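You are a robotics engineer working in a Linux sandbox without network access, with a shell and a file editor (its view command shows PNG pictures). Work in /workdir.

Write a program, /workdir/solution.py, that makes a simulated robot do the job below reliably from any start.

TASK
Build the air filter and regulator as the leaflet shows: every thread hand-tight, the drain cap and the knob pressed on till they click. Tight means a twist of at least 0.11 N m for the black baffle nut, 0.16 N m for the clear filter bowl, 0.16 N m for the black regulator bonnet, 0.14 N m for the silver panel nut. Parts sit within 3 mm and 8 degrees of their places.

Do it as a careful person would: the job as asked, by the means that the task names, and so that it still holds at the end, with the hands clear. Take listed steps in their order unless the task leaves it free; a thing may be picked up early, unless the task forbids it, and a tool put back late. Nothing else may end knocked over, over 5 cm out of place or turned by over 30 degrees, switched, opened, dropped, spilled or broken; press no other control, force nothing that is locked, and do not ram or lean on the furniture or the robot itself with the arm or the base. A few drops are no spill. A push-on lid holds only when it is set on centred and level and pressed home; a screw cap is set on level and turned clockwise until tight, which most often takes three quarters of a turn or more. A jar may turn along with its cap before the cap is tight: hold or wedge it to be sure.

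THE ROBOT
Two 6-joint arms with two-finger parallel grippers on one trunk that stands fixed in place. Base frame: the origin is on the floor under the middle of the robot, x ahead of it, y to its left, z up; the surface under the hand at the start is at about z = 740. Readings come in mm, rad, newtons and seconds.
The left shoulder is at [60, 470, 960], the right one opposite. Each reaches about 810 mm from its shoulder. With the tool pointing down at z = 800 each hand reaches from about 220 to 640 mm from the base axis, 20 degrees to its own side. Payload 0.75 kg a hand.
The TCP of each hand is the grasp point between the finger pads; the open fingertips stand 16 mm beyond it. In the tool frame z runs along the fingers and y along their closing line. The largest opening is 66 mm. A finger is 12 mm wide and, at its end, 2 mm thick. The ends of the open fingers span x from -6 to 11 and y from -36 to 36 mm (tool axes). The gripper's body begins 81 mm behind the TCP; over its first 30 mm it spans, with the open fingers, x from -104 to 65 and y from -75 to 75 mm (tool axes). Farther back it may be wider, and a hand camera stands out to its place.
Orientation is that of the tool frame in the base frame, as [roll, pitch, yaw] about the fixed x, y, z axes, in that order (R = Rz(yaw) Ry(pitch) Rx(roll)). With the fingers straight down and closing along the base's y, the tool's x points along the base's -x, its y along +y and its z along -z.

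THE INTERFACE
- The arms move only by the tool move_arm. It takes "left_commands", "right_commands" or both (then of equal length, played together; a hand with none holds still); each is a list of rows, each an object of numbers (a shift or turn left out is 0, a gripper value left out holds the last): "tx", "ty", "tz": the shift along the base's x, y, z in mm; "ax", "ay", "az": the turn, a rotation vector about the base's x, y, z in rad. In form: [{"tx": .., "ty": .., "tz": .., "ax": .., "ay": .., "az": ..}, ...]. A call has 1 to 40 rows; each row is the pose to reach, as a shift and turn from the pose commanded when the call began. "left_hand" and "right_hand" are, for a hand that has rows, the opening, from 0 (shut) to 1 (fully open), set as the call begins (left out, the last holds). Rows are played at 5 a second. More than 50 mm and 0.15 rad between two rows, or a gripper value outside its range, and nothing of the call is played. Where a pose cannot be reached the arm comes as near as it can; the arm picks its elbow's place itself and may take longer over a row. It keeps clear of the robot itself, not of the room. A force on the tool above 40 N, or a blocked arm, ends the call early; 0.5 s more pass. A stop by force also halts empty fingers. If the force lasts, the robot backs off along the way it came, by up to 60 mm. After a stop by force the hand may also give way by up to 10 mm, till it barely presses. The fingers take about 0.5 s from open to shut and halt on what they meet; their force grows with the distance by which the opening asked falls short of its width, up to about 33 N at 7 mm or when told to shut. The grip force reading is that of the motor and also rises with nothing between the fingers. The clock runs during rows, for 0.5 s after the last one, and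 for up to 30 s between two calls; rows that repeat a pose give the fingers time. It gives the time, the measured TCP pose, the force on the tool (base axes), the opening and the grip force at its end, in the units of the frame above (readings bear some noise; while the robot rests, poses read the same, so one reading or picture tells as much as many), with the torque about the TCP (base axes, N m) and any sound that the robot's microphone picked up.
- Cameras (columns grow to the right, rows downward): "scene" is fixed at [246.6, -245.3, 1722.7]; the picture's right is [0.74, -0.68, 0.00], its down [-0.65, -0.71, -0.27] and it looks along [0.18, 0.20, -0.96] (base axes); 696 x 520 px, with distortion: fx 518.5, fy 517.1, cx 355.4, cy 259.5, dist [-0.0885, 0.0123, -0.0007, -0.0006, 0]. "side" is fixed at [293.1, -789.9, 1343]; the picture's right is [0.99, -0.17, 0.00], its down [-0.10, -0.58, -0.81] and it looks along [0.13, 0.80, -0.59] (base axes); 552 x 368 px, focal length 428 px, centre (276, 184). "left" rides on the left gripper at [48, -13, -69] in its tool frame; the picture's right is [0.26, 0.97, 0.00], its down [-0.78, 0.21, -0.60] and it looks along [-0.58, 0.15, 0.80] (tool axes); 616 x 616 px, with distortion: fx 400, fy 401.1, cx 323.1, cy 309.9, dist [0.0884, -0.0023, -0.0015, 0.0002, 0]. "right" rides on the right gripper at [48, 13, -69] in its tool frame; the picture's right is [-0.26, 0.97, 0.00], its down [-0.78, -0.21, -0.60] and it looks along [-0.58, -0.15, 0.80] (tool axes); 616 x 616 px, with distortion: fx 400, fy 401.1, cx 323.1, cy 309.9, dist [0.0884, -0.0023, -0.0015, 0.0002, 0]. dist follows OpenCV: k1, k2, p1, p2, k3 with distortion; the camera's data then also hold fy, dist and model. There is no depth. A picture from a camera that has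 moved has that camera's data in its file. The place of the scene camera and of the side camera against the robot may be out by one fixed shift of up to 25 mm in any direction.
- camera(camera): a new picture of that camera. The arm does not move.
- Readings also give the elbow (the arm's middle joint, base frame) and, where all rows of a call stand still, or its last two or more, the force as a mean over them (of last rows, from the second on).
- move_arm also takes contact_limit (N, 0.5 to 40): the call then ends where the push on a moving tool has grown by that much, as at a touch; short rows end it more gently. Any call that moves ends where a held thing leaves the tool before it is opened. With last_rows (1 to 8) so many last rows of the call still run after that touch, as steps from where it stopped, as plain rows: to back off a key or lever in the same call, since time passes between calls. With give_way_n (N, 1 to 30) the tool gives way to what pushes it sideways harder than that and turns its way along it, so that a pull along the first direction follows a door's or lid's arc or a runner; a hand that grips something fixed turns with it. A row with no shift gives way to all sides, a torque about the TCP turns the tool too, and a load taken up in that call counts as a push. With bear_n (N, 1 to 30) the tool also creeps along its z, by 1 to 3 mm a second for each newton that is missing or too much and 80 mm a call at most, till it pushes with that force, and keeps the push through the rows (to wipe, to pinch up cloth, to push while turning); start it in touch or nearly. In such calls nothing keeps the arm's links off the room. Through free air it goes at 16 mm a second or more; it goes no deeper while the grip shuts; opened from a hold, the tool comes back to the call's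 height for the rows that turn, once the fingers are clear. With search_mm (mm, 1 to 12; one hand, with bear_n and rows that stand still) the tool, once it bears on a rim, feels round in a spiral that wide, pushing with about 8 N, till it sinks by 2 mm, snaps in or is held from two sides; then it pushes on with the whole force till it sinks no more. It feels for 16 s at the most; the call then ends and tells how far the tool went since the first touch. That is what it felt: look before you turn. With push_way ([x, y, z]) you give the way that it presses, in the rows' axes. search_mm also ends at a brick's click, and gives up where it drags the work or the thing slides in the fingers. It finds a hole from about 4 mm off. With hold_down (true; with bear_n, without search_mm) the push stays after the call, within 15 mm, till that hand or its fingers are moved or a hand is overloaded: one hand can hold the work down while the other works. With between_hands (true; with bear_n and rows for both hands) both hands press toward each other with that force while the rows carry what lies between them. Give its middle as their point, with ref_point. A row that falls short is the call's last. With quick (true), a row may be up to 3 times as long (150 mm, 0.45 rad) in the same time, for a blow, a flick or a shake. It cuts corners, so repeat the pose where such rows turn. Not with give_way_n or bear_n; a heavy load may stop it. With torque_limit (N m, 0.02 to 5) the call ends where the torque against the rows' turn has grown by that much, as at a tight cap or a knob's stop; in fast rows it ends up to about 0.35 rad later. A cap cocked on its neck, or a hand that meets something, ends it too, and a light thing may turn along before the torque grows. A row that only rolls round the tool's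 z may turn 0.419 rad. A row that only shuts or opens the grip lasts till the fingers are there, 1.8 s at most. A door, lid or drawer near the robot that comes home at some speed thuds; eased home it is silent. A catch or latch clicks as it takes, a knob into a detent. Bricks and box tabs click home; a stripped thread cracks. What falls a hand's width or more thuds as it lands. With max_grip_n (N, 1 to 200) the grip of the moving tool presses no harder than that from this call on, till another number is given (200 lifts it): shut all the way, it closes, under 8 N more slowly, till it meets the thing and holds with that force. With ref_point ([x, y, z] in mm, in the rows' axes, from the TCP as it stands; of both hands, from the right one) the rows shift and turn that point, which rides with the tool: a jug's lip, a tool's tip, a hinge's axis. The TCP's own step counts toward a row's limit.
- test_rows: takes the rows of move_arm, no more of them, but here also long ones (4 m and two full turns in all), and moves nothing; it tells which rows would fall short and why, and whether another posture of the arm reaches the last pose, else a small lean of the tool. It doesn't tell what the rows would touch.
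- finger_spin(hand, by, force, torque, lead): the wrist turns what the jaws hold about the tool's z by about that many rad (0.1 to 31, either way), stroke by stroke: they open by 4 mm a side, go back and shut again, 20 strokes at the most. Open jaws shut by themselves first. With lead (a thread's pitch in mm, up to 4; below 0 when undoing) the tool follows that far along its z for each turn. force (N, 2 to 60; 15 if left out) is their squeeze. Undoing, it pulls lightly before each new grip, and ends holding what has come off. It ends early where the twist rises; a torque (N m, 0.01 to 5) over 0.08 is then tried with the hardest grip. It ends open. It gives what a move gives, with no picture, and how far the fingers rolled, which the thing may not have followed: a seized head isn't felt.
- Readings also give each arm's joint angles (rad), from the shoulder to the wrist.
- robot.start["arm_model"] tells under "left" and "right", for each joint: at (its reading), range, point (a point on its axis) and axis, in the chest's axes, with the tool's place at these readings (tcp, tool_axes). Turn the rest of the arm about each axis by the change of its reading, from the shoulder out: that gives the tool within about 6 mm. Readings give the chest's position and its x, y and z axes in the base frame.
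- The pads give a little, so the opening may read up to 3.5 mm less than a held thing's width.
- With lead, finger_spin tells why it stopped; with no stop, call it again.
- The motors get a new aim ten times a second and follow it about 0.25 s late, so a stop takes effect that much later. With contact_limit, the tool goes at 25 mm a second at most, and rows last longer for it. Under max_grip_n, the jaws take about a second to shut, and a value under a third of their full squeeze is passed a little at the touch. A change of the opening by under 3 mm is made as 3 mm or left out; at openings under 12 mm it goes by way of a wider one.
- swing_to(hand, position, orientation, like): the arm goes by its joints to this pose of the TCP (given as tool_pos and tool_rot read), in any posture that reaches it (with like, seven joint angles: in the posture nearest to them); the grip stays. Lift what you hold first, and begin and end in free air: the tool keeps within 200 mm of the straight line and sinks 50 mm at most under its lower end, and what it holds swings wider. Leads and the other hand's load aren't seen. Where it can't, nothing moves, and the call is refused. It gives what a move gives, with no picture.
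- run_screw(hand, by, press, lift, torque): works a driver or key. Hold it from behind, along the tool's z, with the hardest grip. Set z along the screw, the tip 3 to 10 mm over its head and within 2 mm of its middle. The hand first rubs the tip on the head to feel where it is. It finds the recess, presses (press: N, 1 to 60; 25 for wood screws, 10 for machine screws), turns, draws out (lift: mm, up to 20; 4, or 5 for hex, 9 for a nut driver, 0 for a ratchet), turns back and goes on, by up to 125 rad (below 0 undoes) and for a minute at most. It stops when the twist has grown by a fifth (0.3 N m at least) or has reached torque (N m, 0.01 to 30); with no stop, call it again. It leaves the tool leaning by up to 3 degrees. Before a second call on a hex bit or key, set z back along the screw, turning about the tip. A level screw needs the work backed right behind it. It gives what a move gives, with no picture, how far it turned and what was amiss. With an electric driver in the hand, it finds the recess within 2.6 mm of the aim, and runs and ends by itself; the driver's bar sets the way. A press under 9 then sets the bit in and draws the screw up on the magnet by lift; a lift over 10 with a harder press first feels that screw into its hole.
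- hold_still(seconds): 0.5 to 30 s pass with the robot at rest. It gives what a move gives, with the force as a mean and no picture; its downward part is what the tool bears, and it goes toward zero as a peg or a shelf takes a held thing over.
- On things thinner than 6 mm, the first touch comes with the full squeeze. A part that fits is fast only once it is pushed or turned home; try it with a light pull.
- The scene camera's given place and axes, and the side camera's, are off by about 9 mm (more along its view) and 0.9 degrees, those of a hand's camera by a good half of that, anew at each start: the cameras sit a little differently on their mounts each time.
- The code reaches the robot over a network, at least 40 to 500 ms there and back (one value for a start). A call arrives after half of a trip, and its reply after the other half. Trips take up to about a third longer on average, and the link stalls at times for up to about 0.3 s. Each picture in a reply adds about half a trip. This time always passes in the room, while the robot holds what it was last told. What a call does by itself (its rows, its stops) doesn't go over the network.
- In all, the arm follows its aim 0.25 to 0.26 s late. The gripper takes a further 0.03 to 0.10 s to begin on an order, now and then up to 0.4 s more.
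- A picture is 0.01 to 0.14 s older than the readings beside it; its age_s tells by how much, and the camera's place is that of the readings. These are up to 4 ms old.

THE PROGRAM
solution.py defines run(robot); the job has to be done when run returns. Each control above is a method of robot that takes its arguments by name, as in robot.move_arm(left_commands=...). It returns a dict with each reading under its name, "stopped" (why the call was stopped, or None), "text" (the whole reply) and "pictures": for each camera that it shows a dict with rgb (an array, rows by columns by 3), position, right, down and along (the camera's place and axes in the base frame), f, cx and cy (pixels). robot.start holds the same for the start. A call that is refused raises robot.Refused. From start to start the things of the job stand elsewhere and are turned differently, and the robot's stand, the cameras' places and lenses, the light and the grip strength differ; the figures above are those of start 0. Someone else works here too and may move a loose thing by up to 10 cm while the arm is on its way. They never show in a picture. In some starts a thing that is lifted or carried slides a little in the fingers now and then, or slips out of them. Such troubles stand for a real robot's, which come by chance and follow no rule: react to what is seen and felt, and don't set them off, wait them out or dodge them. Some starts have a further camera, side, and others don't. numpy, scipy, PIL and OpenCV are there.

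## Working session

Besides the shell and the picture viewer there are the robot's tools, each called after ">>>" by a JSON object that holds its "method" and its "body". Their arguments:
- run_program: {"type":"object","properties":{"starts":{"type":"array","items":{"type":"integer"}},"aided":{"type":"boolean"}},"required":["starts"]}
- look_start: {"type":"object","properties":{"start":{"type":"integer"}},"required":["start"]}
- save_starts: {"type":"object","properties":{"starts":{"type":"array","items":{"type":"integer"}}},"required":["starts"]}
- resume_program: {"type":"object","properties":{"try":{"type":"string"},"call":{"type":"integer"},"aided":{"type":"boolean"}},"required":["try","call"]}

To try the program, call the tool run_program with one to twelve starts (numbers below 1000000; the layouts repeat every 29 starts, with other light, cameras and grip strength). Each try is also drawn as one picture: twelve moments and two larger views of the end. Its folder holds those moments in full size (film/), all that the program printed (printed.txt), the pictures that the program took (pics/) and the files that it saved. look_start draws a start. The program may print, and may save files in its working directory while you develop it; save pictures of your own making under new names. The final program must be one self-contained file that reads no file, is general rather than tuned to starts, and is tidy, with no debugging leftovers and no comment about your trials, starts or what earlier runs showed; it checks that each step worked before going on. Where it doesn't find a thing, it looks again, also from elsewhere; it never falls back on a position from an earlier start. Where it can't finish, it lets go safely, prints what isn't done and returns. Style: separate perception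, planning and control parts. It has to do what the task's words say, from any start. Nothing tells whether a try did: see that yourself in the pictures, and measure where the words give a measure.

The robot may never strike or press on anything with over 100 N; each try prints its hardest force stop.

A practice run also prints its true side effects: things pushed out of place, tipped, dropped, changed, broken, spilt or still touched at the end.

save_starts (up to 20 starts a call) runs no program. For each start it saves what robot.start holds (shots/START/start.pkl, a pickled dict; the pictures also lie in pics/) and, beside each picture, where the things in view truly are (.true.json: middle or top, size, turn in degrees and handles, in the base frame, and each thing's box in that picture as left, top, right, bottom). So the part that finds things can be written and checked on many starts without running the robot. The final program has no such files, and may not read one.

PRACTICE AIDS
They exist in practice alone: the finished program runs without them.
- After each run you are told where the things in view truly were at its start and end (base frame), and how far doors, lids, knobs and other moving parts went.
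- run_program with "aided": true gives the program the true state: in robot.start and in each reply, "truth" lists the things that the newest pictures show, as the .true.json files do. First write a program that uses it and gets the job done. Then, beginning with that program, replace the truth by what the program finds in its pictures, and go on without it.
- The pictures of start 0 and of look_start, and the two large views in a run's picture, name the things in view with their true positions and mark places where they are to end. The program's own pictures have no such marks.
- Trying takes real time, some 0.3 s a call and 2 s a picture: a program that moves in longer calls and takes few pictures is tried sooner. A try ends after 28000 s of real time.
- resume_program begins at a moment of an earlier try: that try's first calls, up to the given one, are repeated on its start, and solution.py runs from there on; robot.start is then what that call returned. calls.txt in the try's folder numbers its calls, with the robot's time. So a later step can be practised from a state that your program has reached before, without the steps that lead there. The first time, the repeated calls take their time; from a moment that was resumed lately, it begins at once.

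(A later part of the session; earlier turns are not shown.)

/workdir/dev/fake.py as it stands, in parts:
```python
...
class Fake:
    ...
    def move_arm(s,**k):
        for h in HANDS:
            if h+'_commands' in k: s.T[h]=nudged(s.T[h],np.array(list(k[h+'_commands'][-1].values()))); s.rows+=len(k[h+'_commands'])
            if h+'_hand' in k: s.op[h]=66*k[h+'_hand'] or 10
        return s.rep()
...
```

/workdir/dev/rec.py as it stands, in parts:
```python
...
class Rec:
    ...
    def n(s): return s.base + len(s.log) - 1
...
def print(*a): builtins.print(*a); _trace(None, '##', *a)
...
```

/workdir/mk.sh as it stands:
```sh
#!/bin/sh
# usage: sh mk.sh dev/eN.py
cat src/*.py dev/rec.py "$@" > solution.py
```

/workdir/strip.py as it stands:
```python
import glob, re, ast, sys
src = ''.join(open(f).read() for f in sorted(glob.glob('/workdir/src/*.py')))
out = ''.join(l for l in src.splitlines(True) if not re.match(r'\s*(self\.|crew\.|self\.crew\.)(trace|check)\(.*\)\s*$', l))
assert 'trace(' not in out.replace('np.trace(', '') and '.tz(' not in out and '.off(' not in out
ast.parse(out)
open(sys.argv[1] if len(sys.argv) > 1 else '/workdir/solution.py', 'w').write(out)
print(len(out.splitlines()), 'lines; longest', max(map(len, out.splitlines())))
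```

>>> {"method": "resume_program", "body": {"try": "053_start129", "call": 347, "aided": true}}

```text
start 129: the program ran to its end; ended at 747 s after 13 calls; force stops 0; side effects: fr diaphragm on the floor; fr baffle is still touched; picture: runs/054_start129/film.png
truly, at the start (base frame, mm): red bowl seal middle [345.0, 120.0, 761.0], turned -90.0 degrees; white swirl vane middle [345.0, 200.0, 758.0], turned -90.0 degrees; bronze filter element middle [345.0, 275.0, 768.0], turned -90.0 degrees; black bowl guard middle [465.0, 275.0, 782.0], turned -90.0 degrees; small valve spring middle [399.0, -88.0, 763.0], turned -115.0 degrees; brass poppet middle [316.0, -182.0, 767.0], turned 136.0 degrees; white valve seat middle [345.0, -300.0, 763.0], turned -90.0 degrees; black diaphragm middle [334.0, -37.0, 759.0], turned -9.0 degrees; green main spring middle [274.0, -301.0, 751.0], turned -93.0 degrees; steel spring button middle [416.0, -270.0, 759.0], turned -54.0 degrees; black baffle nut middle [553.0, 281.0, 759.0], turned -73.0 degrees; clear filter bowl middle [540.0, 190.0, 800.0], turned -90.0 degrees; orange drain cap middle [430.0, 195.0, 759.0], turned -90.0 degrees; black regulator bonnet middle [501.0, -327.0, 778.0], turned 109.0 degrees; silver panel nut middle [591.0, -79.0, 757.0], turned 142.0 degrees; blue adjusting knob middle [623.0, -268.0, 755.0], turned -93.0 degrees
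truly, at the end (base frame, mm): red bowl seal middle [490.0, 33.0, 804.0], turned -174.0 degrees; white swirl vane middle [490.0, 32.0, 822.0], turned -60.0 degrees; bronze filter element middle [489.0, 33.0, 844.0], turned -59.0 degrees; black bowl guard middle [465.0, 275.0, 782.0], turned -90.0 degrees; small valve spring middle [490.0, -64.0, 815.0], turned -119.0 degrees; brass poppet middle [562.0, -25.0, 760.0], turned 90.0 degrees; white valve seat middle [625.0, -38.0, 751.0], turned -65.0 degrees; black diaphragm middle [-138.0, 621.0, 9.0], turned -125.0 degrees; green main spring middle [274.0, -301.0, 751.0], turned -93.0 degrees; steel spring button middle [416.0, -270.0, 759.0], turned -54.0 degrees; black baffle nut middle [490.0, 33.0, 873.0], turned -49.0 degrees; clear filter bowl middle [540.0, 190.0, 800.0], turned -90.0 degrees; orange drain cap middle [430.0, 195.0, 759.0], turned -90.0 degrees; black regulator bonnet middle [506.0, -325.0, 778.0], turned 22.0 degrees; silver panel nut middle [591.0, -79.0, 757.0], turned 141.0 degrees; blue adjusting knob middle [623.0, -268.0, 755.0], turned -93.0 degrees
 -25.0, 760.0], 90.0, 90), ('seat', [625.0, -38.0, 751.0], -65.0, 180), ('diaphragm', [-138.0, 621.0, 9.0], -125.0, 140), ('nut', [490.0, 33.0, 873.0], -49.0, 0)]
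R None None None None [('spring', [490.0, -64.0, 815.0], -119.0, 0), ('poppet', [562.0, -25.0, 760.0], 90.0, 90), ('seat', [625.0, -38.0, 751.0], -65.0, 180), ('diaphragm', [-138.0, 621.0, 9.0], -125.0, 140), ('nut', [490.0, 33.0, 873.0], -49.0, 0)]
h 740.3 [2.3, -3.6, 8.5] [490.5, 33.3, 888.0] 21.4 [('spring', [490.0, -64.0, 815.0], -119.0, 0), ('poppet', [562.0, -25.0, 760.0], 90.0, 90), ('seat', [625.0, -38.0, 751.0], -65.0, 180), ('diaphragm', [-138.0, 621.0, 9.0], -125.0, 140), ('nut', [490.0, 33.0, 873.0], -49.0, 0)]
L None None None None [('spring', [490.0, -64.0, 815.0], -119.0, 0), ('poppet', [562.0, -25.0, 760.0], 90.0, 90), ('seat', [625.0, -38.0, 751.0], -65.0, 180), ('diaphragm', [-138.0, 621.0, 9.0], -125.0, 140), ('nut', [490.0, 33.0, 873.0], -49.0, 0)]
R None None None None [('spring', [490.0, -64.0, 815.0], -119.0, 0), ('poppet', [562.0, -25.0, 760.0], 90.0, 90), ('seat', [625.0, -38.0, 751.0], -65.0, 180), ('diaphragm', [-138.0, 621.0, 9.0], -125.0, 140), ('nut', [490.0, 33.0, 873.0], -49.0, 0)]
h 743.2 [2.2, -4.0, 7.9] [490.5, 33.3, 888.0] 21.4 [('spring', [490.0, -64.0, 815.0], -119.0, 0), ('poppet', [562.0, -25.0, 760.0], 90.0, 90), ('seat', [625.0, -38.0, 751.0], -65.0, 180), ('diaphragm', [-138.0, 621.0, 9.0], -125.0, 140), ('nut', [490.0, 33.0, 873.0], -49.0, 0)]
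L None None None None [('spring', [490.0, -64.0, 815.0], -119.0, 0), ('poppet', [562.0, -25.0, 760.0], 90.0, 90), ('seat', [625.0, -38.0, 751.0], -65.0, 180), ('diaphragm', [-138.0, 621.0, 9.0], -125.0, 140), ('nut', [490.0, 33.0, 873.0], -49.0, 0)]
R None None None None [('spring', [490.0, -64.0, 815.0], -119.0, 0), ('poppet', [562.0, -25.0, 760.0], 90.0, 90), ('seat', [625.0, -38.0, 751.0], -65.0, 180), ('diaphragm', [-138.0, 621.0, 9.0], -125.0, 140), ('nut', [490.0, 33.0, 873.0], -49.0, 0)]
h 746.1 [3.7, -3.2, 7.2] [490.5, 33.3, 888.0] 21.4 [('spring', [490.0, -64.0, 815.0], -119.0, 0), ('poppet', [562.0, -25.0, 760.0], 90.0, 90), ('seat', [625.0, -38.0, 751.0], -65.0, 180), ('diaphragm', [-138.0, 621.0, 9.0], -125.0, 140), ('nut', [490.0, 33.0, 873.0], -49.0, 0)]
S None None None None [('spring', [490.0, -64.0, 815.0], -119.0, 0), ('poppet', [562.0, -25.0, 760.0], 90.0, 90), ('seat', [625.0, -38.0, 751.0], -65.0, 180), ('diaphragm', [-138.0, 621.0, 9.0], -125.0, 140), ('nut', [490.0, 33.0, 873.0], -49.0, 0)]
```

```bash
cd /workdir; head -c 1800 runs/054_start129/printed.txt; ls runs/054_start129/film; head -3 runs/054_start129/calls.txt;  tail -15 runs/054_start129/calls.txt | head -4; grep -n -B6 -A3 "earlier part" runs/039_start20/trace.txt | cut -c1-200 | head -30
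```

```text
start 734.6 [3.8, -4.9, 11.8] [490.4, 33.5, 888.3] 21.6 [('spring', [490.0, -63.0, 815.0], -119.0, 0), ('poppet', [537.0, -38.0, 796.0], 140.0, 57), ('seat', [540.0, -37.0, 795.0], -89.0, 62), ('diaphragm', [704.0, 31.0, 1162.0], -72.0, 101), ('nut', [490.0, 33.0, 873.0], -48.0, 0)]
time_s: 734.6
left_tool_pos: [490.4, 33.5, 888.3]
left_tool_rot: [-3.142, 0.345, 2.279]
left_ft_force: [3.8, -4.9, 11.8]
left_mean force: [2.74, -3.17, 10.67]
left_wrist_torque: [0.31, 0.3, -0.01]
left_grip_width: 21.6
left_grasp_force: 15.8
left_joint angles: [0.784, 0.77, 0.0, 0.995, 0.031, 1.035,
L None None None None [('spring', [490.0, -63.0, 815.0], -119.0, 0), ('poppet', [562.0, -25.0, 760.0], 87.0, 91), ('seat', [627.0, -38.0, 754.0], -74.0, 170), ('diaphragm', [771.0, 194.0, 1006.0], -107.0, 59), ('nut', [490.0, 33.0, 873.0], -48.0, 0)]
R None None None None [('spring', [490.0, -63.0, 815.0], -119.0, 0), ('poppet', [562.0, -25.0, 760.0], 90.0, 90), ('seat', [625.0, -38.0, 751.0], -65.0, 180), ('diaphragm', [216.0, 63.0, 758.0], 3.0, 107), ('nut', [490.0, 33.0, 873.0], -49.0, 0)]
h 737.5 [3.5, -3.9, 8.2] [490.4, 33.4, 888.0] 21.4 [('spring', [490.0, -63.0, 815.0], -119.0, 0), ('poppet', [562.0, -25.0, 760.0], 90.0, 90), ('seat', [625.0, -38.0, 751.0], -65.0, 180), ('diaphragm', [-137.0, 622.0, 9.0], -125.0, 141), ('nut', [490.0, 33.0, 873.0], -49.0, 0)]
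L None None None None [('spring', [490.0, -63.0, 815.0], -119.0, 0), ('poppet', [562.0, -25.0, 760.0], 90.0, 90), ('seat', [625.0, -38.0, 751.0], -65.0, 180), ('diaphragm', [-138.0, 621.0, 9.0], -125.0, 140), ('nut', [490.0, 33.0, 873.0], -49.0, 0)]
R None None None None [('spring', [490.0, -64.0, 815.0], -119.0, 0), ('poppet', [562.0, -25.0, 760.0], 90.0, 90), ('seat', [625.0, -38.0, 751.0], -65.0, 180), ('diaphragm', [-138.0, 621.0,00_0s.png
01_28s.png
02_70s.png
03_115s.png
04_164s.png
05_204s.png
06_258s.png
07_320s.png
08_403s.png
09_524s.png
10_654s.png
11_747s.png
1 2.2 s swing_to
2 4.2 s swing_to
3 4.6 s camera
346 731.8 s camera
347 734.6 s move_arm
348 735.0 s camera
349 735.5 s camera
51-142  miss right [ 0.1  0.3  0.8 -0.  -0.2  0.3]
52-143 pick right h13/w15/r14 t90 s0 c0 14.8
53-145 held 1 [-0.7 -0.2  1.1  0.   2.3  0.1]
54-154 found brass poppet 0.38 e3
55-154 carry brass poppet True 3.7 right h13/w15/r14 t50 s330 c0 [ -13.3 -103.2    5.2   40.   -41. ]
56-159 examined small valve spring True [-2.9  1.3 49.1 -2.1  0.5] TRUE [-7.0, 1.0, 50.0] y90 t0
57:159 ## Setback, brass poppet: an earlier part has shifted
58-165 examined small valve spring True [-0.4  0.1 50.   0.7 -0.5] TRUE [-2.0, -1.0, 50.0] y90 t0
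59-165 CHECK on0
60-168 found brass poppet 0.35 e4
```

```bash
cd /workdir && cat > dev/e33.py <<'EOF'
def run(robot):
    def show(r,tag):
        T={t['name']:t for t in r.get('truth',[])}
        builtins.print(tag,r.get('time_s'),r.get('left_ft_force')[2],r.get('left_tool_pos')[2],*['%s %s t%d'%(n.split()[-1][:4],[int(x) for x in T[n]['centre']],T[n]['tilt']) for n in T if n.split()[-1] in ('poppet','seat','diaphragm','nut') and 'panel' not in n],file=open('t.txt','a'))
    show(robot.start,'start')
    for k in range(3): show(robot.hold_still(seconds=3.0),'h')
    for k in range(14): show(robot.move_arm(left_commands=[dict(tz=-0.5)]),'m')
EOF
sh mk.sh dev/e33.py
```

```text
(no output)
```

>>> {"method": "resume_program", "body": {"try": "053_start129", "call": 346, "aided": true}}

```text
start 129: the program ran to its end; ended at 759 s after 17 calls; force stops 0; side effects: fr baffle is still touched; picture: runs/055_start129/film.png
truly, at the start (base frame, mm): red bowl seal middle [345.0, 120.0, 761.0], turned -90.0 degrees; white swirl vane middle [345.0, 200.0, 758.0], turned -90.0 degrees; bronze filter element middle [345.0, 275.0, 768.0], turned -90.0 degrees; black bowl guard middle [465.0, 275.0, 782.0], turned -90.0 degrees; small valve spring middle [399.0, -88.0, 763.0], turned -115.0 degrees; brass poppet middle [316.0, -182.0, 767.0], turned 136.0 degrees; white valve seat middle [345.0, -300.0, 763.0], turned -90.0 degrees; black diaphragm middle [334.0, -37.0, 759.0], turned -9.0 degrees; green main spring middle [274.0, -301.0, 751.0], turned -93.0 degrees; steel spring button middle [416.0, -270.0, 759.0], turned -54.0 degrees; black baffle nut middle [553.0, 281.0, 759.0], turned -73.0 degrees; clear filter bowl middle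 [540.0, 190.0, 800.0], turned -90.0 degrees; orange drain cap middle [430.0, 195.0, 759.0], turned -90.0 degrees; black regulator bonnet middle [501.0, -327.0, 778.0], turned 109.0 degrees; silver panel nut middle [591.0, -79.0, 757.0], turned 142.0 degrees; blue adjusting knob middle [623.0, -268.0, 755.0], turned -93.0 degrees
truly, at the end (base frame, mm): red bowl seal middle [490.0, 33.0, 804.0], turned -174.0 degrees; white swirl vane middle [490.0, 32.0, 822.0], turned -60.0 degrees; bronze filter element middle [489.0, 33.0, 844.0], turned -59.0 degrees; black bowl guard middle [465.0, 275.0, 782.0], turned -90.0 degrees; small valve spring middle [490.0, -63.0, 815.0], turned -119.0 degrees; brass poppet middle [490.0, -64.0, 832.0], turned 125.0 degrees; white valve seat middle [490.0, -63.0, 827.0], turned -89.0 degrees; black diaphragm middle [489.0, -64.0, 846.0], turned -30.0 degrees; green main spring middle [274.0, -301.0, 751.0], turned -93.0 degrees; steel spring button middle [416.0, -270.0, 759.0], turned -54.0 degrees; black baffle nut middle [490.0, 33.0, 873.0], turned -50.0 degrees; clear filter bowl middle [540.0, 190.0, 800.0], turned -90.0 degrees; orange drain cap middle [430.0, 195.0, 759.0], turned -90.0 degrees; black regulator bonnet middle [506.0, -325.0, 778.0], turned 22.0 degrees; silver panel nut middle [591.0, -79.0, 757.0], turned 141.0 degrees; blue adjusting knob middle [623.0, -268.0, 755.0], turned -93.0 degrees
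```

```bash
cd /workdir && cat runs/055_start129/t.txt
```

```text
start 731.8 3.5 891.4 popp [490, -64, 832] t0 seat [490, -63, 827] t0 diap [489, -64, 846] t0 nut [490, 33, 876] t0
h 735.9 3.6 891.4 popp [490, -64, 832] t0 seat [490, -63, 827] t0 diap [489, -64, 846] t0 nut [490, 33, 876] t0
h 739.7 3.3 891.3 popp [490, -64, 832] t0 seat [490, -63, 827] t0 diap [489, -64, 846] t0 nut [490, 33, 876] t0
h 743.5 3.2 891.3 popp [490, -64, 832] t0 seat [490, -63, 827] t0 diap [489, -64, 846] t0 nut [490, 33, 876] t0
m 744.6 2.4 890.0 popp [490, -64, 832] t0 seat [490, -63, 827] t0 diap [489, -64, 846] t0 nut [490, 33, 875] t1
m 745.6 4.9 888.8 popp [490, -64, 832] t0 seat [490, -63, 827] t0 diap [489, -64, 846] t0 nut [490, 33, 873] t0
m 746.7 4.0 888.7 popp [490, -64, 832] t0 seat [490, -63, 827] t0 diap [489, -64, 846] t0 nut [490, 33, 873] t0
m 747.7 5.2 888.7 popp [490, -64, 832] t0 seat [490, -63, 827] t0 diap [489, -64, 846] t0 nut [490, 33, 873] t0
m 748.8 11.6 888.5 popp [490, -64, 832] t0 seat [490, -63, 827] t0 diap [489, -64, 846] t0 nut [490, 33, 873] t0
m 749.8 8.4 888.3 popp [490, -64, 832] t0 seat [490, -63, 827] t0 diap [489, -64, 846] t0 nut [490, 33, 873] t0
m 750.8 8.4 888.3 popp [490, -64, 832] t0 seat [490, -63, 827] t0 diap [489, -64, 846] t0 nut [490, 33, 873] t0
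m 751.9 9.7 887.9 popp [490, -64, 832] t0 seat [490, -63, 827] t0 diap [489, -64, 846] t0 nut [490, 33, 873] t0
m 752.9 11.8 887.8 popp [490, -64, 832] t0 seat [490, -63, 827] t0 diap [489, -64, 846] t0 nut [490, 33, 873] t0
m 754.0 10.2 887.8 popp [490, -64, 832] t0 seat [490, -63, 827] t0 diap [489, -64, 846] t0 nut [490, 33, 873] t0
m 755.1 12.1 887.7 popp [490, -64, 832] t0 seat [490, -63, 827] t0 diap [489, -64, 846] t0 nut [490, 33, 873] t0
m 756.2 12.8 887.7 popp [490, -64, 832] t0 seat [490, -63, 827] t0 diap [489, -64, 846] t0 nut [490, 33, 873] t0
m 757.3 14.5 887.6 popp [490, -64, 832] t0 seat [490, -63, 827] t0 diap [489, -64, 846] t0 nut [490, 33, 873] t0
m 758.4 12.7 887.5 popp [490, -64, 832] t0 seat [490, -63, 827] t0 diap [489, -64, 846] t0 nut [490, 33, 873] t0
```

```bash
cd /workdir && python3 - < strip.py && cmp solution.py solution_052.py && cmp solution.py runs/053_start129/solution.py && echo same; grep -n -i "trial\|run 0\|start [0-9]\|debug\|todo\|open(\|pickle\|truth\|imwrite\|imread" solution.py; grep -n "#" solution.py | grep -v "# ====" | cut -c1-170
```

```text
2594 lines; longest 120
same
24:# Geometry (mm, rad; poses are 4 x 4 matrices)
109:# The robot's arms
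118:STIFFNESS = np.array([43, 265, 300, 78, 105, 16])  # N m per rad
183:# Perception: shapes. Each gives the edges that an eye could see, and says what it hides.
184:# An outline is an array [n, 3, 3] of point, direction along the edge and way out.
185:# Lumps are clouds of points whose convex hulls make up the shape.
186:# A column is a row of x, y, heading, half length, half width, corner radius and top.
407:# Perception: pictures, and fitting a shape's edges to them (poses in the camera's frame)
625:# Perception: what is believed about the arms, their cameras and the things of the job.
626:# All are links of one tree whose small errors share a Gaussian; each sighting narrows it.
748:        self.stops = []  # postures in which the arm could not go on
781:# The things of the job. The body's frame lies between its two axes, under its plate, and the
782:# mat's where the body first stands. A part's lies in the middle of its bottom, as it is built in.
819:    depth: float         # behind the fingertips
820:    aside: float = 0.0   # from the part's axis, for a ring that is taken by its wall
821:    across: float = 1.0  # from the middle of the fingertips' edge, toward the part's bottom
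822:    room: float = 14.0   # by which they are opened wider beforehand
823:    give: float = 4.5    # by which they may shut farther than its width
824:    tilts: tuple = (0, 4)  # of the tool from the part's axis, at which this hold serves
826:    berth: float = 3.5   # the least room round the gripper's body
832:    axis: np.ndarray     # of the filter or of the regulator
833:    entry: float         # height of its bottom where it first meets what guides it
834:    seat: float          # height of its bottom when it is home
837:    colours: list        # logarithms of red, green and blue, less those of the mat
842:    crisp: float = 1.0   # how well its edges show
843:    drop: float = 0.0    # how far it has to fall, since the fingers cannot follow
844:    proud: float = 0.0   # how far above its seat it stays when it is only set on
845:    cocks: float = 0.0   # by about how much it may jam askew on its way down
846:    twist: float = 0.0   # that makes its thread tight
847:    push: Hold = None    # where it is pressed home
878:KINDS = [  # in the leaflet's order
955:# Perception: the scene, kept up to date from the hand cameras' pictures
962:        self.on = False      # it sits on its seat
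963:        self.home = False    # and nothing more has to be done to it
964:        self.shaken = False  # since it was last seen there
965:        self.missed = []     # tool poses with which it could not be taken
966:        self.source = None   # the pose from which it was last taken
994:    SLIDE = np.array([1, 1, 0, 0, 0, 0.01])  # of the body on the mat
1172:# Perception: finding the parts that lie about. What differs from the bare mat and table is
1173:# matched with each part's silhouette in the ways it can rest, then with its edges and colour.
1174:# Poses are in the mat's frame. Colours are logarithms of red, green and blue, less the mat's.
1551:# Planning: where the gripper has room, and how a part gets from where it is to its seat
1556:PLAIN_MANNERS = np.array([(spin, 0, 0) for spin in SPINS])  # spin, further tilt and cant
1943:# Control: the arms
2097:# Control: looking for things
2104:    LOW_VIEWS = [(220, 0.55, 0), (200, 0.35, 0.6), (215, 0.8, 0.2), (200, 0.45, -0.2)]  # distance, elevation, aside
2225:# Control: taking parts, carrying them and setting them on
2229:    SLIDE = np.array([1.5, 0.3, 2.0, 0.012, 0.05, 0.012])  # of a part in the fingers, in the tool's axes
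2338:# Control: making parts fast
2449:# The job
2458:        self.troubles = (Setback, robot.Refused, ValueError, cv2.error)  # the last two from a fit that breaks down
```

>>> {"method": "run_program", "body": {"starts": [131,132,133,134,135,136,137,138,139]}}

```text
start 131: the program ran to its end; ended at 2393 s after 1238 calls; force stops 0; side effects: none; picture: runs/056_start131/film.png
truly, at the start (base frame, mm): red bowl seal middle [345.0, 120.0, 761.0], turned -90.0 degrees; white swirl vane middle [345.0, 200.0, 758.0], turned -90.0 degrees; bronze filter element middle [345.0, 275.0, 768.0], turned -90.0 degrees; black bowl guard middle [465.0, 275.0, 782.0], turned -90.0 degrees; small valve spring middle [392.0, -174.0, 763.0], turned -49.0 degrees; brass poppet middle [274.0, -197.0, 748.0], turned -81.0 degrees; white valve seat middle [345.0, -300.0, 763.0], turned -90.0 degrees; black diaphragm middle [440.0, -150.0, 759.0], turned -90.0 degrees; green main spring middle [400.0, -294.0, 768.0], turned 93.0 degrees; steel spring button middle [381.0, -249.0, 759.0], turned -144.0 degrees; black baffle nut middle [553.0, 322.0, 756.0], turned 114.0 degrees; clear filter bowl middle [540.0, 190.0, 800.0], turned -90.0 degrees; orange drain cap middle [430.0, 195.0, 759.0], turned -90.0 degrees; black regulator bonnet middle [499.0, -293.0, 778.0], turned 5.0 degrees; silver panel nut middle [525.0, -169.0, 757.0], turned 22.0 degrees; blue adjusting knob middle [615.0, -242.0, 761.0], turned 72.0 degrees
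truly, at the end (base frame, mm): red bowl seal middle [490.0, 34.0, 804.0], turned -172.0 degrees; white swirl vane middle [491.0, 34.0, 822.0], turned -60.0 degrees; bronze filter element middle [491.0, 34.0, 844.0], turned -153.0 degrees; black bowl guard middle [491.0, 34.0, 832.0], turned -89.0 degrees; small valve spring middle [490.0, -63.0, 815.0], turned -49.0 degrees; brass poppet middle [491.0, -62.0, 832.0], turned 114.0 degrees; white valve seat middle [491.0, -62.0, 827.0], turned -39.0 degrees; black diaphragm middle [491.0, -62.0, 846.0], turned -90.0 degrees; green main spring middle [491.0, -62.0, 859.0], turned 93.0 degrees; steel spring button middle [491.0, -62.0, 876.0], turned 24.0 degrees; black baffle nut middle [491.0, 33.0, 867.0], turned -72.0 degrees; clear filter bowl middle [491.0, 33.0, 855.0], turned -110.0 degrees; orange drain cap middle [491.0, 33.0, 901.0], turned -69.0 degrees; black regulator bonnet middle [490.0, -63.0, 847.0], turned 142.0 degrees; silver panel nut middle [490.0, -63.0, 856.0], turned 36.0 degrees; blue adjusting knob middle [490.0, -63.0, 880.0], turned 102.0 degrees
Setback, steel spring button: stopped in row 4 (right hand): the held thing left the tool; the commanded pose is now the measured one
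Setback, silver panel nut: stopped in row 6 (right hand): the held thing left the tool; the commanded pose is now the measured one
All parts are home.

start 132: the program ran to its end; ended at 2371 s after 1287 calls; force stops 0; side effects: none; picture: runs/056_start132/film.png
truly, at the start (base frame, mm): red bowl seal middle [395.0, 20.0, 761.0], turned -90.0 degrees; white swirl vane middle [395.0, 100.0, 758.0], turned -90.0 degrees; bronze filter element middle [395.0, 175.0, 768.0], turned -90.0 degrees; black bowl guard middle [515.0, 175.0, 782.0], turned -90.0 degrees; small valve spring middle [385.0, -294.0, 763.0], turned 93.0 degrees; brass poppet middle [347.0, -184.0, 767.0], turned 172.0 degrees; white valve seat middle [395.0, -400.0, 763.0], turned -90.0 degrees; black diaphragm middle [633.0, -45.0, 759.0], turned 87.0 degrees; green main spring middle [315.0, -65.0, 751.0], turned -81.0 degrees; steel spring button middle [382.0, -145.0, 759.0], turned -146.0 degrees; black baffle nut middle [338.0, 75.0, 756.0], turned -19.0 degrees; clear filter bowl middle [590.0, 90.0, 800.0], turned -90.0 degrees; orange drain cap middle [480.0, 95.0, 759.0], turned -90.0 degrees; black regulator bonnet middle [688.0, -497.0, 766.0], turned -35.0 degrees; silver panel nut middle [675.0, -178.0, 745.0], turned 78.0 degrees; blue adjusting knob middle [672.0, -355.0, 755.0], turned -44.0 degrees
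truly, at the end (base frame, mm): red bowl seal middle [540.0, -66.0, 804.0], turned -85.0 degrees; white swirl vane middle [540.0, -67.0, 822.0], turned -107.0 degrees; bronze filter element middle [541.0, -66.0, 844.0], turned -129.0 degrees; black bowl guard middle [540.0, -66.0, 832.0], turned -29.0 degrees; small valve spring middle [540.0, -162.0, 815.0], turned 98.0 degrees; brass poppet middle [541.0, -162.0, 832.0], turned 163.0 degrees; white valve seat middle [540.0, -163.0, 827.0], turned -64.0 degrees; black diaphragm middle [540.0, -163.0, 846.0], turned -28.0 degrees; green main spring middle [539.0, -163.0, 859.0], turned -75.0 degrees; steel spring button middle [539.0, -163.0, 876.0], turned -156.0 degrees; black baffle nut middle [540.0, -67.0, 867.0], turned -158.0 degrees; clear filter bowl middle [540.0, -67.0, 855.0], turned -130.0 degrees; orange drain cap middle [540.0, -67.0, 901.0], turned -101.0 degrees; black regulator bonnet middle [540.0, -163.0, 847.0], turned -24.0 degrees; silver panel nut middle [540.0, -163.0, 856.0], turned 77.0 degrees; blue adjusting knob middle [540.0, -163.0, 880.0], turned -13.0 degrees
Setback, white valve seat: it is not where it was
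All parts are home.

start 133: the program ran to its end; ended at 2028 s after 1209 calls; force stops 0; side effects: none; picture: runs/056_start133/film.png
truly, at the start (base frame, mm): red bowl seal middle [395.0, 120.0, 761.0], turned -90.0 degrees; white swirl vane middle [395.0, 200.0, 758.0], turned -90.0 degrees; bronze filter element middle [395.0, 275.0, 768.0], turned -90.0 degrees; black bowl guard middle [515.0, 275.0, 782.0], turned -90.0 degrees; small valve spring middle [351.0, -84.0, 763.0], turned -146.0 degrees; brass poppet middle [426.0, -140.0, 767.0], turned -174.0 degrees; white valve seat middle [395.0, -300.0, 763.0], turned -90.0 degrees; black diaphragm middle [490.0, -150.0, 759.0], turned -90.0 degrees; green main spring middle [446.0, -250.0, 768.0], turned -36.0 degrees; steel spring button middle [333.0, -250.0, 747.0], turned 146.0 degrees; black baffle nut middle [329.0, 12.0, 753.0], turned 64.0 degrees; clear filter bowl middle [590.0, 190.0, 800.0], turned -90.0 degrees; orange drain cap middle [480.0, 195.0, 759.0], turned -90.0 degrees; black regulator bonnet middle [636.0, -332.0, 778.0], turned -159.0 degrees; silver panel nut middle [605.0, -227.0, 757.0], turned -26.0 degrees; blue adjusting knob middle [610.0, -156.0, 767.0], turned -177.0 degrees
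truly, at the end (base frame, mm): red bowl seal middle [540.0, 34.0, 804.0], turned -104.0 degrees; white swirl vane middle [540.0, 33.0, 822.0], turned -130.0 degrees; black bowl guard middle [541.0, 33.0, 832.0], turned -130.0 degrees; small valve spring middle [541.0, -63.0, 815.0], turned -162.0 degrees; brass poppet middle [540.0, -63.0, 832.0], turned -175.0 degrees; white valve seat middle [540.0, -64.0, 827.0], turned -120.0 degrees; black diaphragm middle [541.0, -63.0, 846.0], turned -90.0 degrees; green main spring middle [541.0, -62.0, 859.0], turned -67.0 degrees; steel spring button middle [541.0, -63.0, 876.0], turned -174.0 degrees; black baffle nut middle [541.0, 33.0, 867.0], turned 177.0 degrees; clear filter bowl middle [541.0, 33.0, 855.0], turned -113.0 degrees; orange drain cap middle [541.0, 33.0, 901.0], turned -131.0 degrees; black regulator bonnet middle [541.0, -63.0, 847.0], turned -119.0 degrees; silver panel nut middle [541.0, -63.0, 856.0], turned -31.0 degrees; blue adjusting knob middle [541.0, -63.0, 880.0], turned -177.0 degrees
All parts are home.

start 134: the program ran to its end; ended at 1951 s after 1163 calls; force stops 0; side effects: none; picture: runs/056_start134/film.png
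truly, at the start (base frame, mm): red bowl seal middle [345.0, 70.0, 761.0], turned -90.0 degrees; white swirl vane middle [345.0, 150.0, 758.0], turned -90.0 degrees; bronze filter element middle [345.0, 225.0, 768.0], turned -90.0 degrees; black bowl guard middle [465.0, 225.0, 782.0], turned -90.0 degrees; small valve spring middle [312.0, -122.0, 763.0], turned 131.0 degrees; brass poppet middle [355.0, -212.0, 767.0], turned -176.0 degrees; white valve seat middle [345.0, -350.0, 763.0], turned -90.0 degrees; black diaphragm middle [477.0, 87.0, 759.0], turned -101.0 degrees; green main spring middle [382.0, -307.0, 768.0], turned -155.0 degrees; steel spring button middle [475.0, -341.0, 759.0], turned -96.0 degrees; black baffle nut middle [279.0, 128.0, 754.0], turned -109.0 degrees; clear filter bowl middle [540.0, 140.0, 800.0], turned -90.0 degrees; orange drain cap middle [430.0, 145.0, 759.0], turned -90.0 degrees; black regulator bonnet middle [573.0, -337.0, 778.0], turned 124.0 degrees; silver panel nut middle [556.0, -224.0, 757.0], turned 106.0 degrees; blue adjusting knob middle [585.0, -119.0, 767.0], turned 60.0 degrees
truly, at the end (base frame, mm): red bowl seal middle [490.0, -16.0, 804.0], turned -126.0 degrees; white swirl vane middle [490.0, -16.0, 822.0], turned -129.0 degrees; bronze filter element middle [490.0, -15.0, 844.0], turned -157.0 degrees; black bowl guard middle [491.0, -15.0, 832.0], turned -139.0 degrees; small valve spring middle [490.0, -112.0, 815.0], turned 109.0 degrees; brass poppet middle [490.0, -112.0, 832.0], turned 115.0 degrees; white valve seat middle [490.0, -111.0, 827.0], turned -69.0 degrees; black diaphragm middle [489.0, -112.0, 846.0], turned -169.0 degrees; green main spring middle [490.0, -111.0, 859.0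], turned -143.0 degrees; steel spring button middle [490.0, -112.0, 876.0], turned -75.0 degrees; black baffle nut middle [490.0, -16.0, 867.0], turned 2.0 degrees; clear filter bowl middle [490.0, -16.0, 855.0], turned -125.0 degrees; orange drain cap middle [490.0, -16.0, 901.0], turned -129.0 degrees; black regulator bonnet middle [490.0, -112.0, 847.0], turned -163.0 degrees; silver panel nut middle [490.0, -112.0, 856.0], turned 117.0 degrees; blue adjusting knob middle [490.0, -112.0, 880.0], turned 10.0 degrees
All parts are home.

start 135: the program ran to its end; ended at 2206 s after 1177 calls; force stops 0; side effects: none; picture: runs/056_start135/film.png
truly, at the start (base frame, mm): red bowl seal middle [345.0, 120.0, 761.0], turned -90.0 degrees; white swirl vane middle [345.0, 200.0, 758.0], turned -90.0 degrees; bronze filter element middle [345.0, 275.0, 768.0], turned -90.0 degrees; black bowl guard middle [465.0, 275.0, 782.0], turned -90.0 degrees; small valve spring middle [322.0, -79.0, 763.0], turned 85.0 degrees; brass poppet middle [381.0, -187.0, 767.0], turned -179.0 degrees; white valve seat middle [345.0, -300.0, 763.0], turned -90.0 degrees; black diaphragm middle [334.0, 53.0, 759.0], turned -149.0 degrees; green main spring middle [367.0, -252.0, 768.0], turned 129.0 degrees; steel spring button middle [299.0, -274.0, 759.0], turned 114.0 degrees; black baffle nut middle [329.0, -29.0, 759.0], turned -81.0 degrees; clear filter bowl middle [540.0, 190.0, 800.0], turned -90.0 degrees; orange drain cap middle [430.0, 195.0, 759.0], turned -90.0 degrees; black regulator bonnet middle [606.0, -5.0, 767.0], turned -14.0 degrees; silver panel nut middle [586.0, -226.0, 757.0], turned -58.0 degrees; blue adjusting knob middle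 [606.0, -131.0, 764.0], turned 55.0 degrees
truly, at the end (base frame, mm): red bowl seal middle [490.0, 34.0, 804.0], turned -104.0 degrees; white swirl vane middle [491.0, 33.0, 822.0], turned -130.0 degrees; bronze filter element middle [490.0, 34.0, 844.0], turned -153.0 degrees; black bowl guard middle [490.0, 35.0, 832.0], turned -131.0 degrees; small valve spring middle [491.0, -62.0, 815.0], turned 71.0 degrees; brass poppet middle [491.0, -62.0, 832.0], turned -179.0 degrees; white valve seat middle [490.0, -62.0, 827.0], turned -108.0 degrees; black diaphragm middle [490.0, -62.0, 846.0], turned -168.0 degrees; green main spring middle [490.0, -61.0, 859.0], turned 111.0 degrees; steel spring button middle [491.0, -61.0, 876.0], turned 74.0 degrees; black baffle nut middle [490.0, 34.0, 867.0], turned -83.0 degrees; clear filter bowl middle [490.0, 34.0, 855.0], turned -118.0 degrees; orange drain cap middle [490.0, 34.0, 901.0], turned -111.0 degrees; black regulator bonnet middle [491.0, -62.0, 847.0], turned -108.0 degrees; silver panel nut middle [491.0, -62.0, 856.0], turned -39.0 degrees; blue adjusting knob middle [491.0, -62.0, 880.0], turned 110.0 degrees
All parts are home.

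start 136: the program ran to its end; ended at 2192 s after 1156 calls; force stops 0; side effects: none; picture: runs/056_start136/film.png
truly, at the start (base frame, mm): red bowl seal middle [345.0, 70.0, 761.0], turned -90.0 degrees; white swirl vane middle [345.0, 150.0, 758.0], turned -90.0 degrees; bronze filter element middle [345.0, 225.0, 768.0], turned -90.0 degrees; black bowl guard middle [465.0, 225.0, 782.0], turned -90.0 degrees; small valve spring middle [387.0, -226.0, 763.0], turned 8.0 degrees; brass poppet middle [362.0, -222.0, 760.0], turned 48.0 degrees; white valve seat middle [345.0, -350.0, 763.0], turned -90.0 degrees; black diaphragm middle [582.0, 31.0, 759.0], turned 91.0 degrees; green main spring middle [607.0, -47.0, 756.0], turned -178.0 degrees; steel spring button middle [283.0, -394.0, 747.0], turned -40.0 degrees; black baffle nut middle [321.0, -106.0, 759.0], turned 64.0 degrees; clear filter bowl middle [540.0, 140.0, 800.0], turned -90.0 degrees; orange drain cap middle [430.0, 145.0, 759.0], turned -90.0 degrees; black regulator bonnet middle [423.0, -308.0, 778.0], turned 46.0 degrees; silver panel nut middle [626.0, -327.0, 745.0], turned -163.0 degrees; blue adjusting knob middle [587.0, -193.0, 767.0], turned 151.0 degrees
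truly, at the end (base frame, mm): red bowl seal middle [491.0, -17.0, 804.0], turned 158.0 degrees; white swirl vane middle [490.0, -16.0, 822.0], turned -50.0 degrees; bronze filter element middle [490.0, -16.0, 844.0], turned -151.0 degrees; black bowl guard middle [491.0, -17.0, 832.0], turned -132.0 degrees; small valve spring middle [490.0, -113.0, 815.0], turned 108.0 degrees; brass poppet middle [490.0, -114.0, 832.0], turned 102.0 degrees; white valve seat middle [490.0, -114.0, 827.0], turned -69.0 degrees; black diaphragm middle [490.0, -113.0, 846.0], turned 94.0 degrees; green main spring middle [490.0, -113.0, 859.0], turned 139.0 degrees; black baffle nut middle [491.0, -17.0, 867.0], turned 70.0 degrees; clear filter bowl middle [491.0, -17.0, 855.0], turned -125.0 degrees; orange drain cap middle [491.0, -17.0, 901.0], turned -139.0 degrees; black regulator bonnet middle [490.0, -113.0, 847.0], turned -143.0 degrees; silver panel nut middle [490.0, -113.0, 856.0], turned -132.0 degrees; blue adjusting knob middle [490.0, -113.0, 880.0], turned 149.0 degrees; filter parts board middle [445.0, -65.0, 751.0], turned -90.0 degrees
All parts are home.

start 137: the program ran to its end; ended at 2525 s after 1232 calls; force stops 0; side effects: none; picture: runs/056_start137/film.png
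truly, at the start (base frame, mm): red bowl seal middle [395.0, 120.0, 761.0], turned -90.0 degrees; white swirl vane middle [395.0, 200.0, 758.0], turned -90.0 degrees; bronze filter element middle [395.0, 275.0, 768.0], turned -90.0 degrees; black bowl guard middle [515.0, 275.0, 782.0], turned -90.0 degrees; small valve spring middle [468.0, -171.0, 763.0], turned 145.0 degrees; brass poppet middle [426.0, -211.0, 767.0], turned 115.0 degrees; white valve seat middle [395.0, -300.0, 763.0], turned -90.0 degrees; black diaphragm middle [349.0, -18.0, 759.0], turned -89.0 degrees; green main spring middle [431.0, -380.0, 751.0], turned 0.0 degrees; steel spring button middle [474.0, -279.0, 759.0], turned 105.0 degrees; black baffle nut middle [519.0, 138.0, 759.0], turned 5.0 degrees; clear filter bowl middle [590.0, 190.0, 800.0], turned -90.0 degrees; orange drain cap middle [480.0, 195.0, 759.0], turned -90.0 degrees; black regulator bonnet middle [554.0, -312.0, 778.0], turned -93.0 degrees; silver panel nut middle [568.0, -179.0, 757.0], turned 138.0 degrees; blue adjusting knob middle [681.0, -198.0, 755.0], turned -109.0 degrees
truly, at the end (base frame, mm): red bowl seal middle [540.0, 34.0, 804.0], turned 15.0 degrees; white swirl vane middle [541.0, 34.0, 822.0], turned -38.0 degrees; bronze filter element middle [540.0, 34.0, 844.0], turned -49.0 degrees; black bowl guard middle [540.0, 35.0, 832.0], turned -78.0 degrees; small valve spring middle [541.0, -62.0, 815.0], turned 152.0 degrees; brass poppet middle [541.0, -62.0, 832.0], turned 155.0 degrees; white valve seat middle [540.0, -61.0, 827.0], turned -31.0 degrees; black diaphragm middle [541.0, -61.0, 846.0], turned -101.0 degrees; green main spring middle [541.0, -61.0, 859.0], turned -172.0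 degrees; steel spring button middle [541.0, -61.0, 876.0], turned 156.0 degrees; black baffle nut middle [541.0, 34.0, 867.0], turned -31.0 degrees; clear filter bowl middle [541.0, 34.0, 855.0], turned -99.0 degrees; orange drain cap middle [541.0, 34.0, 901.0], turned -131.0 degrees; black regulator bonnet middle [541.0, -62.0, 847.0], turned -139.0 degrees; silver panel nut middle [541.0, -62.0, 856.0], turned 147.0 degrees; blue adjusting knob middle [541.0, -62.0, 880.0], turned -88.0 degrees
Setback, red bowl seal: stopped in row 8 (right hand): the held thing left the tool; the commanded pose is now the measured one
Setback, black bowl guard: stopped in row 4 (left hand): the held thing left the tool; the commanded pose is now the measured one
All parts are home.

start 138: the program ran to its end; ended at 2045 s after 1240 calls; force stops 0; side effects: none; picture: runs/056_start138/film.png
truly, at the start (base frame, mm): red bowl seal middle [345.0, 70.0, 761.0], turned -90.0 degrees; white swirl vane middle [345.0, 150.0, 758.0], turned -90.0 degrees; bronze filter element middle [345.0, 225.0, 768.0], turned -90.0 degrees; black bowl guard middle [465.0, 225.0, 782.0], turned -90.0 degrees; small valve spring middle [278.0, -193.0, 751.0], turned 175.0 degrees; brass poppet middle [352.0, -150.0, 767.0], turned 29.0 degrees; white valve seat middle [345.0, -350.0, 763.0], turned -90.0 degrees; black diaphragm middle [287.0, -78.0, 756.0], turned -17.0 degrees; green main spring middle [272.0, -397.0, 751.0], turned -79.0 degrees; steel spring button middle [529.0, -409.0, 747.0], turned -31.0 degrees; black baffle nut middle [605.0, -50.0, 755.0], turned 98.0 degrees; clear filter bowl middle [540.0, 140.0, 800.0], turned -90.0 degrees; orange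 drain cap middle [430.0, 145.0, 759.0], turned -90.0 degrees; black regulator bonnet middle [583.0, -337.0, 778.0], turned 158.0 degrees; silver panel nut middle [488.0, -311.0, 757.0], turned -99.0 degrees; blue adjusting knob middle [591.0, -132.0, 767.0], turned -12.0 degrees
truly, at the end (base frame, mm): red bowl seal middle [491.0, -17.0, 805.0], turned 35.0 degrees; white swirl vane middle [491.0, -16.0, 822.0], turned -139.0 degrees; bronze filter element middle [491.0, -15.0, 844.0], turned -151.0 degrees; black bowl guard middle [492.0, -17.0, 832.0], turned -140.0 degrees; small valve spring middle [491.0, -112.0, 815.0], turned -161.0 degrees; brass poppet middle [491.0, -111.0, 832.0], turned 21.0 degrees; white valve seat middle [491.0, -111.0, 827.0], turned -68.0 degrees; black diaphragm middle [490.0, -111.0, 846.0], turned -154.0 degrees; green main spring middle [490.0, -111.0, 859.0], turned -1.0 degrees; steel spring button middle [490.0, -111.0, 876.0], turned -82.0 degrees; black baffle nut middle [491.0, -16.0, 867.0], turned 134.0 degrees; clear filter bowl middle [491.0, -16.0, 855.0], turned -120.0 degrees; orange drain cap middle [491.0, -16.0, 901.0], turned -142.0 degrees; black regulator bonnet middle [491.0, -112.0, 847.0], turned -107.0 degrees; silver panel nut middle [491.0, -112.0, 856.0], turned -80.0 degrees; blue adjusting knob middle [491.0, -112.0, 880.0], turned -26.0 degrees
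Setback, black baffle nut: it does not show between the fingers
Setback, blue adjusting knob: the arm fell short
Setback, blue adjusting knob: it is not where it was
All parts are home.

start 139: the program ran to its end; ended at 2512 s after 1153 calls; force stops 0; side effects: none; picture: runs/056_start139/film.png
truly, at the start (base frame, mm): red bowl seal middle [345.0, 70.0, 761.0], turned -90.0 degrees; white swirl vane middle [345.0, 150.0, 758.0], turned -90.0 degrees; bronze filter element middle [345.0, 225.0, 768.0], turned -90.0 degrees; black bowl guard middle [465.0, 225.0, 782.0], turned -90.0 degrees; small valve spring middle [309.0, -272.0, 763.0], turned 24.0 degrees; brass poppet middle [327.0, -165.0, 767.0], turned 74.0 degrees; white valve seat middle [345.0, -350.0, 763.0], turned -90.0 degrees; black diaphragm middle [584.0, -372.0, 759.0], turned -120.0 degrees; green main spring middle [433.0, -251.0, 768.0], turned 160.0 degrees; steel spring button middle [314.0, -106.0, 759.0], turned -104.0 degrees; black baffle nut middle [603.0, -15.0, 756.0], turned -47.0 degrees; clear filter bowl middle [540.0, 140.0, 800.0], turned -90.0 degrees; orange drain cap middle [430.0, 145.0, 759.0], turned -90.0 degrees; black regulator bonnet middle [502.0, -396.0, 778.0], turned 117.0 degrees; silver panel nut middle [639.0, -82.0, 745.0], turned 92.0 degrees; blue adjusting knob middle [630.0, -189.0, 755.0], turned -120.0 degrees
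truly, at the end (base frame, mm): red bowl seal middle [490.0, -17.0, 805.0], turned -28.0 degrees; white swirl vane middle [491.0, -16.0, 822.0], turned -50.0 degrees; bronze filter element middle [490.0, -16.0, 844.0], turned -50.0 degrees; black bowl guard middle [490.0, -16.0, 832.0], turned -80.0 degrees; small valve spring middle [491.0, -113.0, 815.0], turned 32.0 degrees; brass poppet middle [490.0, -113.0, 832.0], turned 65.0 degrees; white valve seat middle [491.0, -112.0, 827.0], turned -70.0 degrees; black diaphragm middle [490.0, -113.0, 846.0], turned -100.0 degrees; green main spring middle [490.0, -113.0, 859.0], turned 149.0 degrees; steel spring button middle [490.0, -113.0, 876.0], turned -114.0 degrees; black baffle nut middle [491.0, -16.0, 867.0], turned -158.0 degrees; clear filter bowl middle [491.0, -16.0, 855.0], turned -89.0 degrees; orange drain cap middle [491.0, -16.0, 901.0], turned -60.0 degrees; black regulator bonnet middle [491.0, -112.0, 847.0], turned -149.0 degrees; silver panel nut middle [491.0, -112.0, 856.0], turned 105.0 degrees; blue adjusting knob middle [491.0, -112.0, 880.0], turned -91.0 degrees
All parts are home.
```

```bash
cd /workdir; awk '$2>1740 {printf "%s:%d:%s ", $1,$2,substr($4,1,1)}' runs/056_start138/calls.txt | sed 's/[0-9]*:[0-9]*:m /./g'; echo;  awk '$2>180 && $2<330 {printf "%s:%d:%s ", $1,$2,substr($4,1,1)}' runs/056_start138/calls.txt | sed 's/[0-9]*:[0-9]*:m /./g'
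```

```text
.1037:1741:c 1038:1742:c ..1041:1745:c 1042:1745:c ......1049:1755:c 1050:1755:c ...1054:1760:c 1055:1760:c ..1058:1769:c ...1062:1777:c .1064:1779:c .1066:1781:c .....1072:1788:c ..1075:1798:c 1076:1798:c .1078:1800:c 1079:1800:c ..1082:1803:c 1083:1803:c ..1086:1807:c 1087:1807:c .1089:1809:c 1090:1810:c .1092:1811:c 1093:1811:c ..1096:1815:c 1097:1815:c ..1100:1819:s ..1103:1825:s .1105:1831:c .......1113:1847:c ...1117:1854:c ...1121:1863:c .1123:1871:c .1125:1880:c ...1129:1887:c .1131:1889:c .1133:1890:c .....1139:1898:c ..1142:1907:c 1143:1907:c .1145:1909:c 1146:1910:c ...1150:1914:c 1151:1915:c ..1154:1918:c 1155:1918:c ...1159:1923:c 1160:1923:c ....1165:1932:c .1167:1933:c ..........1178:1947:c ..1181:1955:c ...1185:1966:c 1186:1966:c ....1191:1978:c .1193:1980:c .1195:1981:c ....1200:1988:c ..1203:1997:c 1204:1997:c .1206:1999:c 1207:1999:c ..1210:2002:c 1211:2002:c ...1215:2007:c 1216:2007:c ...1220:2015:c .1222:2017:c ..............1237:2037:c ...
.69:180:c .71:182:c .73:184:c ...77:189:c ..80:200:c 81:200:c .83:202:c 84:202:c ..87:206:c 88:206:c .90:207:c 91:207:c ...95:212:c 96:212:c ..99:222:c ...103:236:c .105:238:c .107:240:c .......115:250:c ....120:266:c 121:266:c 122:267:c 123:267:c ....128:272:c 129:273:c ...133:277:c 134:278:c ....139:291:c .141:293:c .........151:306:c ...155:313:c ....160:328:c 161:328:c 
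```

View /workdir/runs/056_start138/film.png

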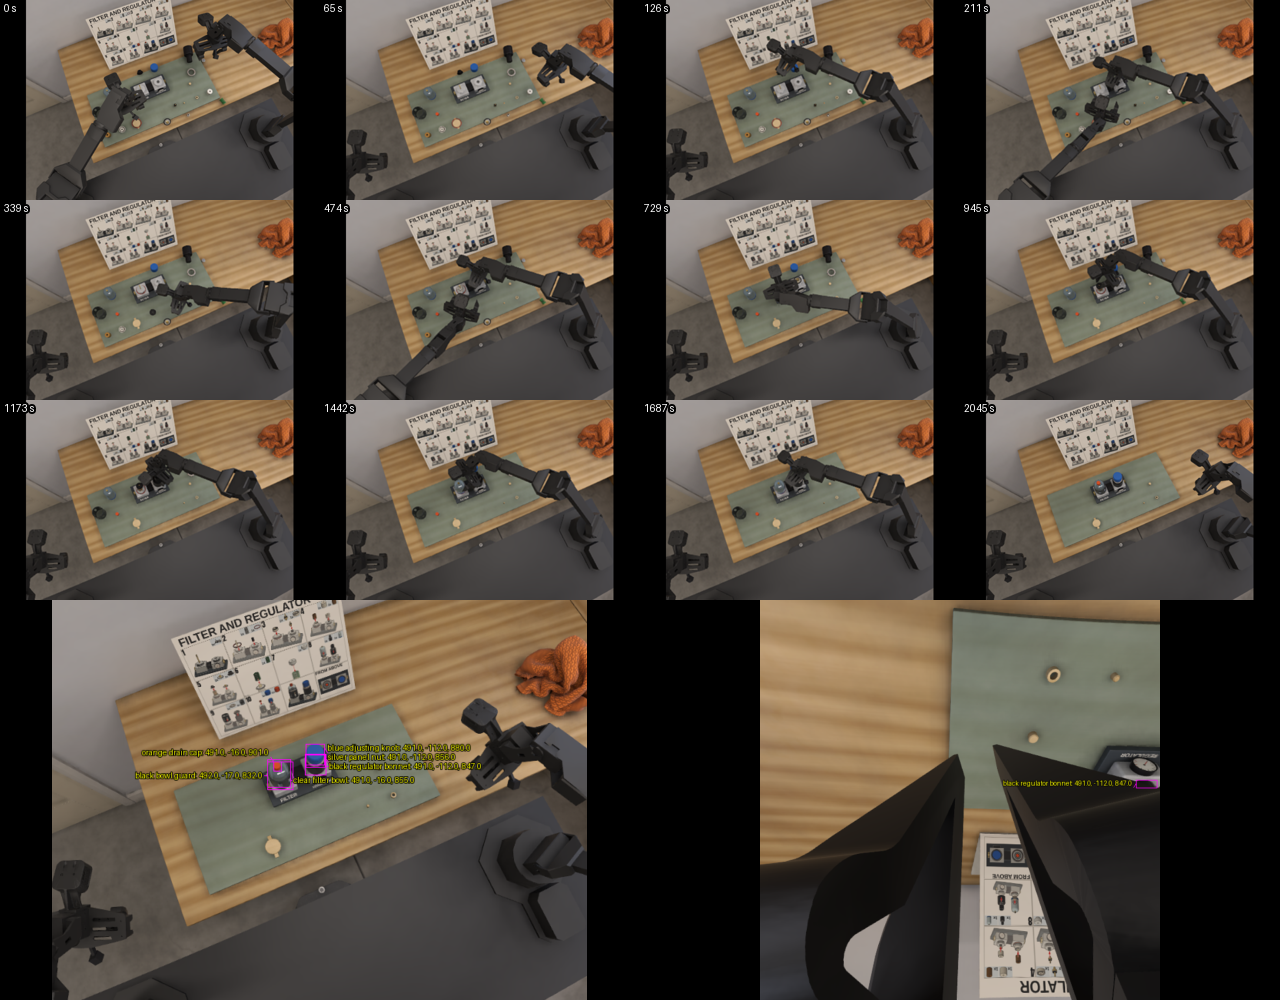

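```bash
cd /workdir && cmp solution.py runs/056_start139/solution.py && cmp solution.py runs/052_start114/solution.py && echo "final file = tested file"; echo "complete: $(grep -l 'All parts are home' runs/05[236]_*/printed.txt | wc -l)"; echo "twist not felt: $(grep -l 'could not be felt' runs/05[236]_*/printed.txt | wc -l)"; grep -c "left the tool\|slipped\|between the fingers" runs/05[236]_*/printed.txt | grep -v ":0"
```

```text
final file = tested file
complete: 26
twist not felt: 0
runs/052_start116/printed.txt:1
runs/052_start118/printed.txt:1
runs/052_start120/printed.txt:1
runs/053_start125/printed.txt:2
runs/053_start127/printed.txt:1
runs/053_start128/printed.txt:1
runs/053_start129/printed.txt:1
runs/056_start131/printed.txt:2
runs/056_start137/printed.txt:2
runs/056_start138/printed.txt:1
```

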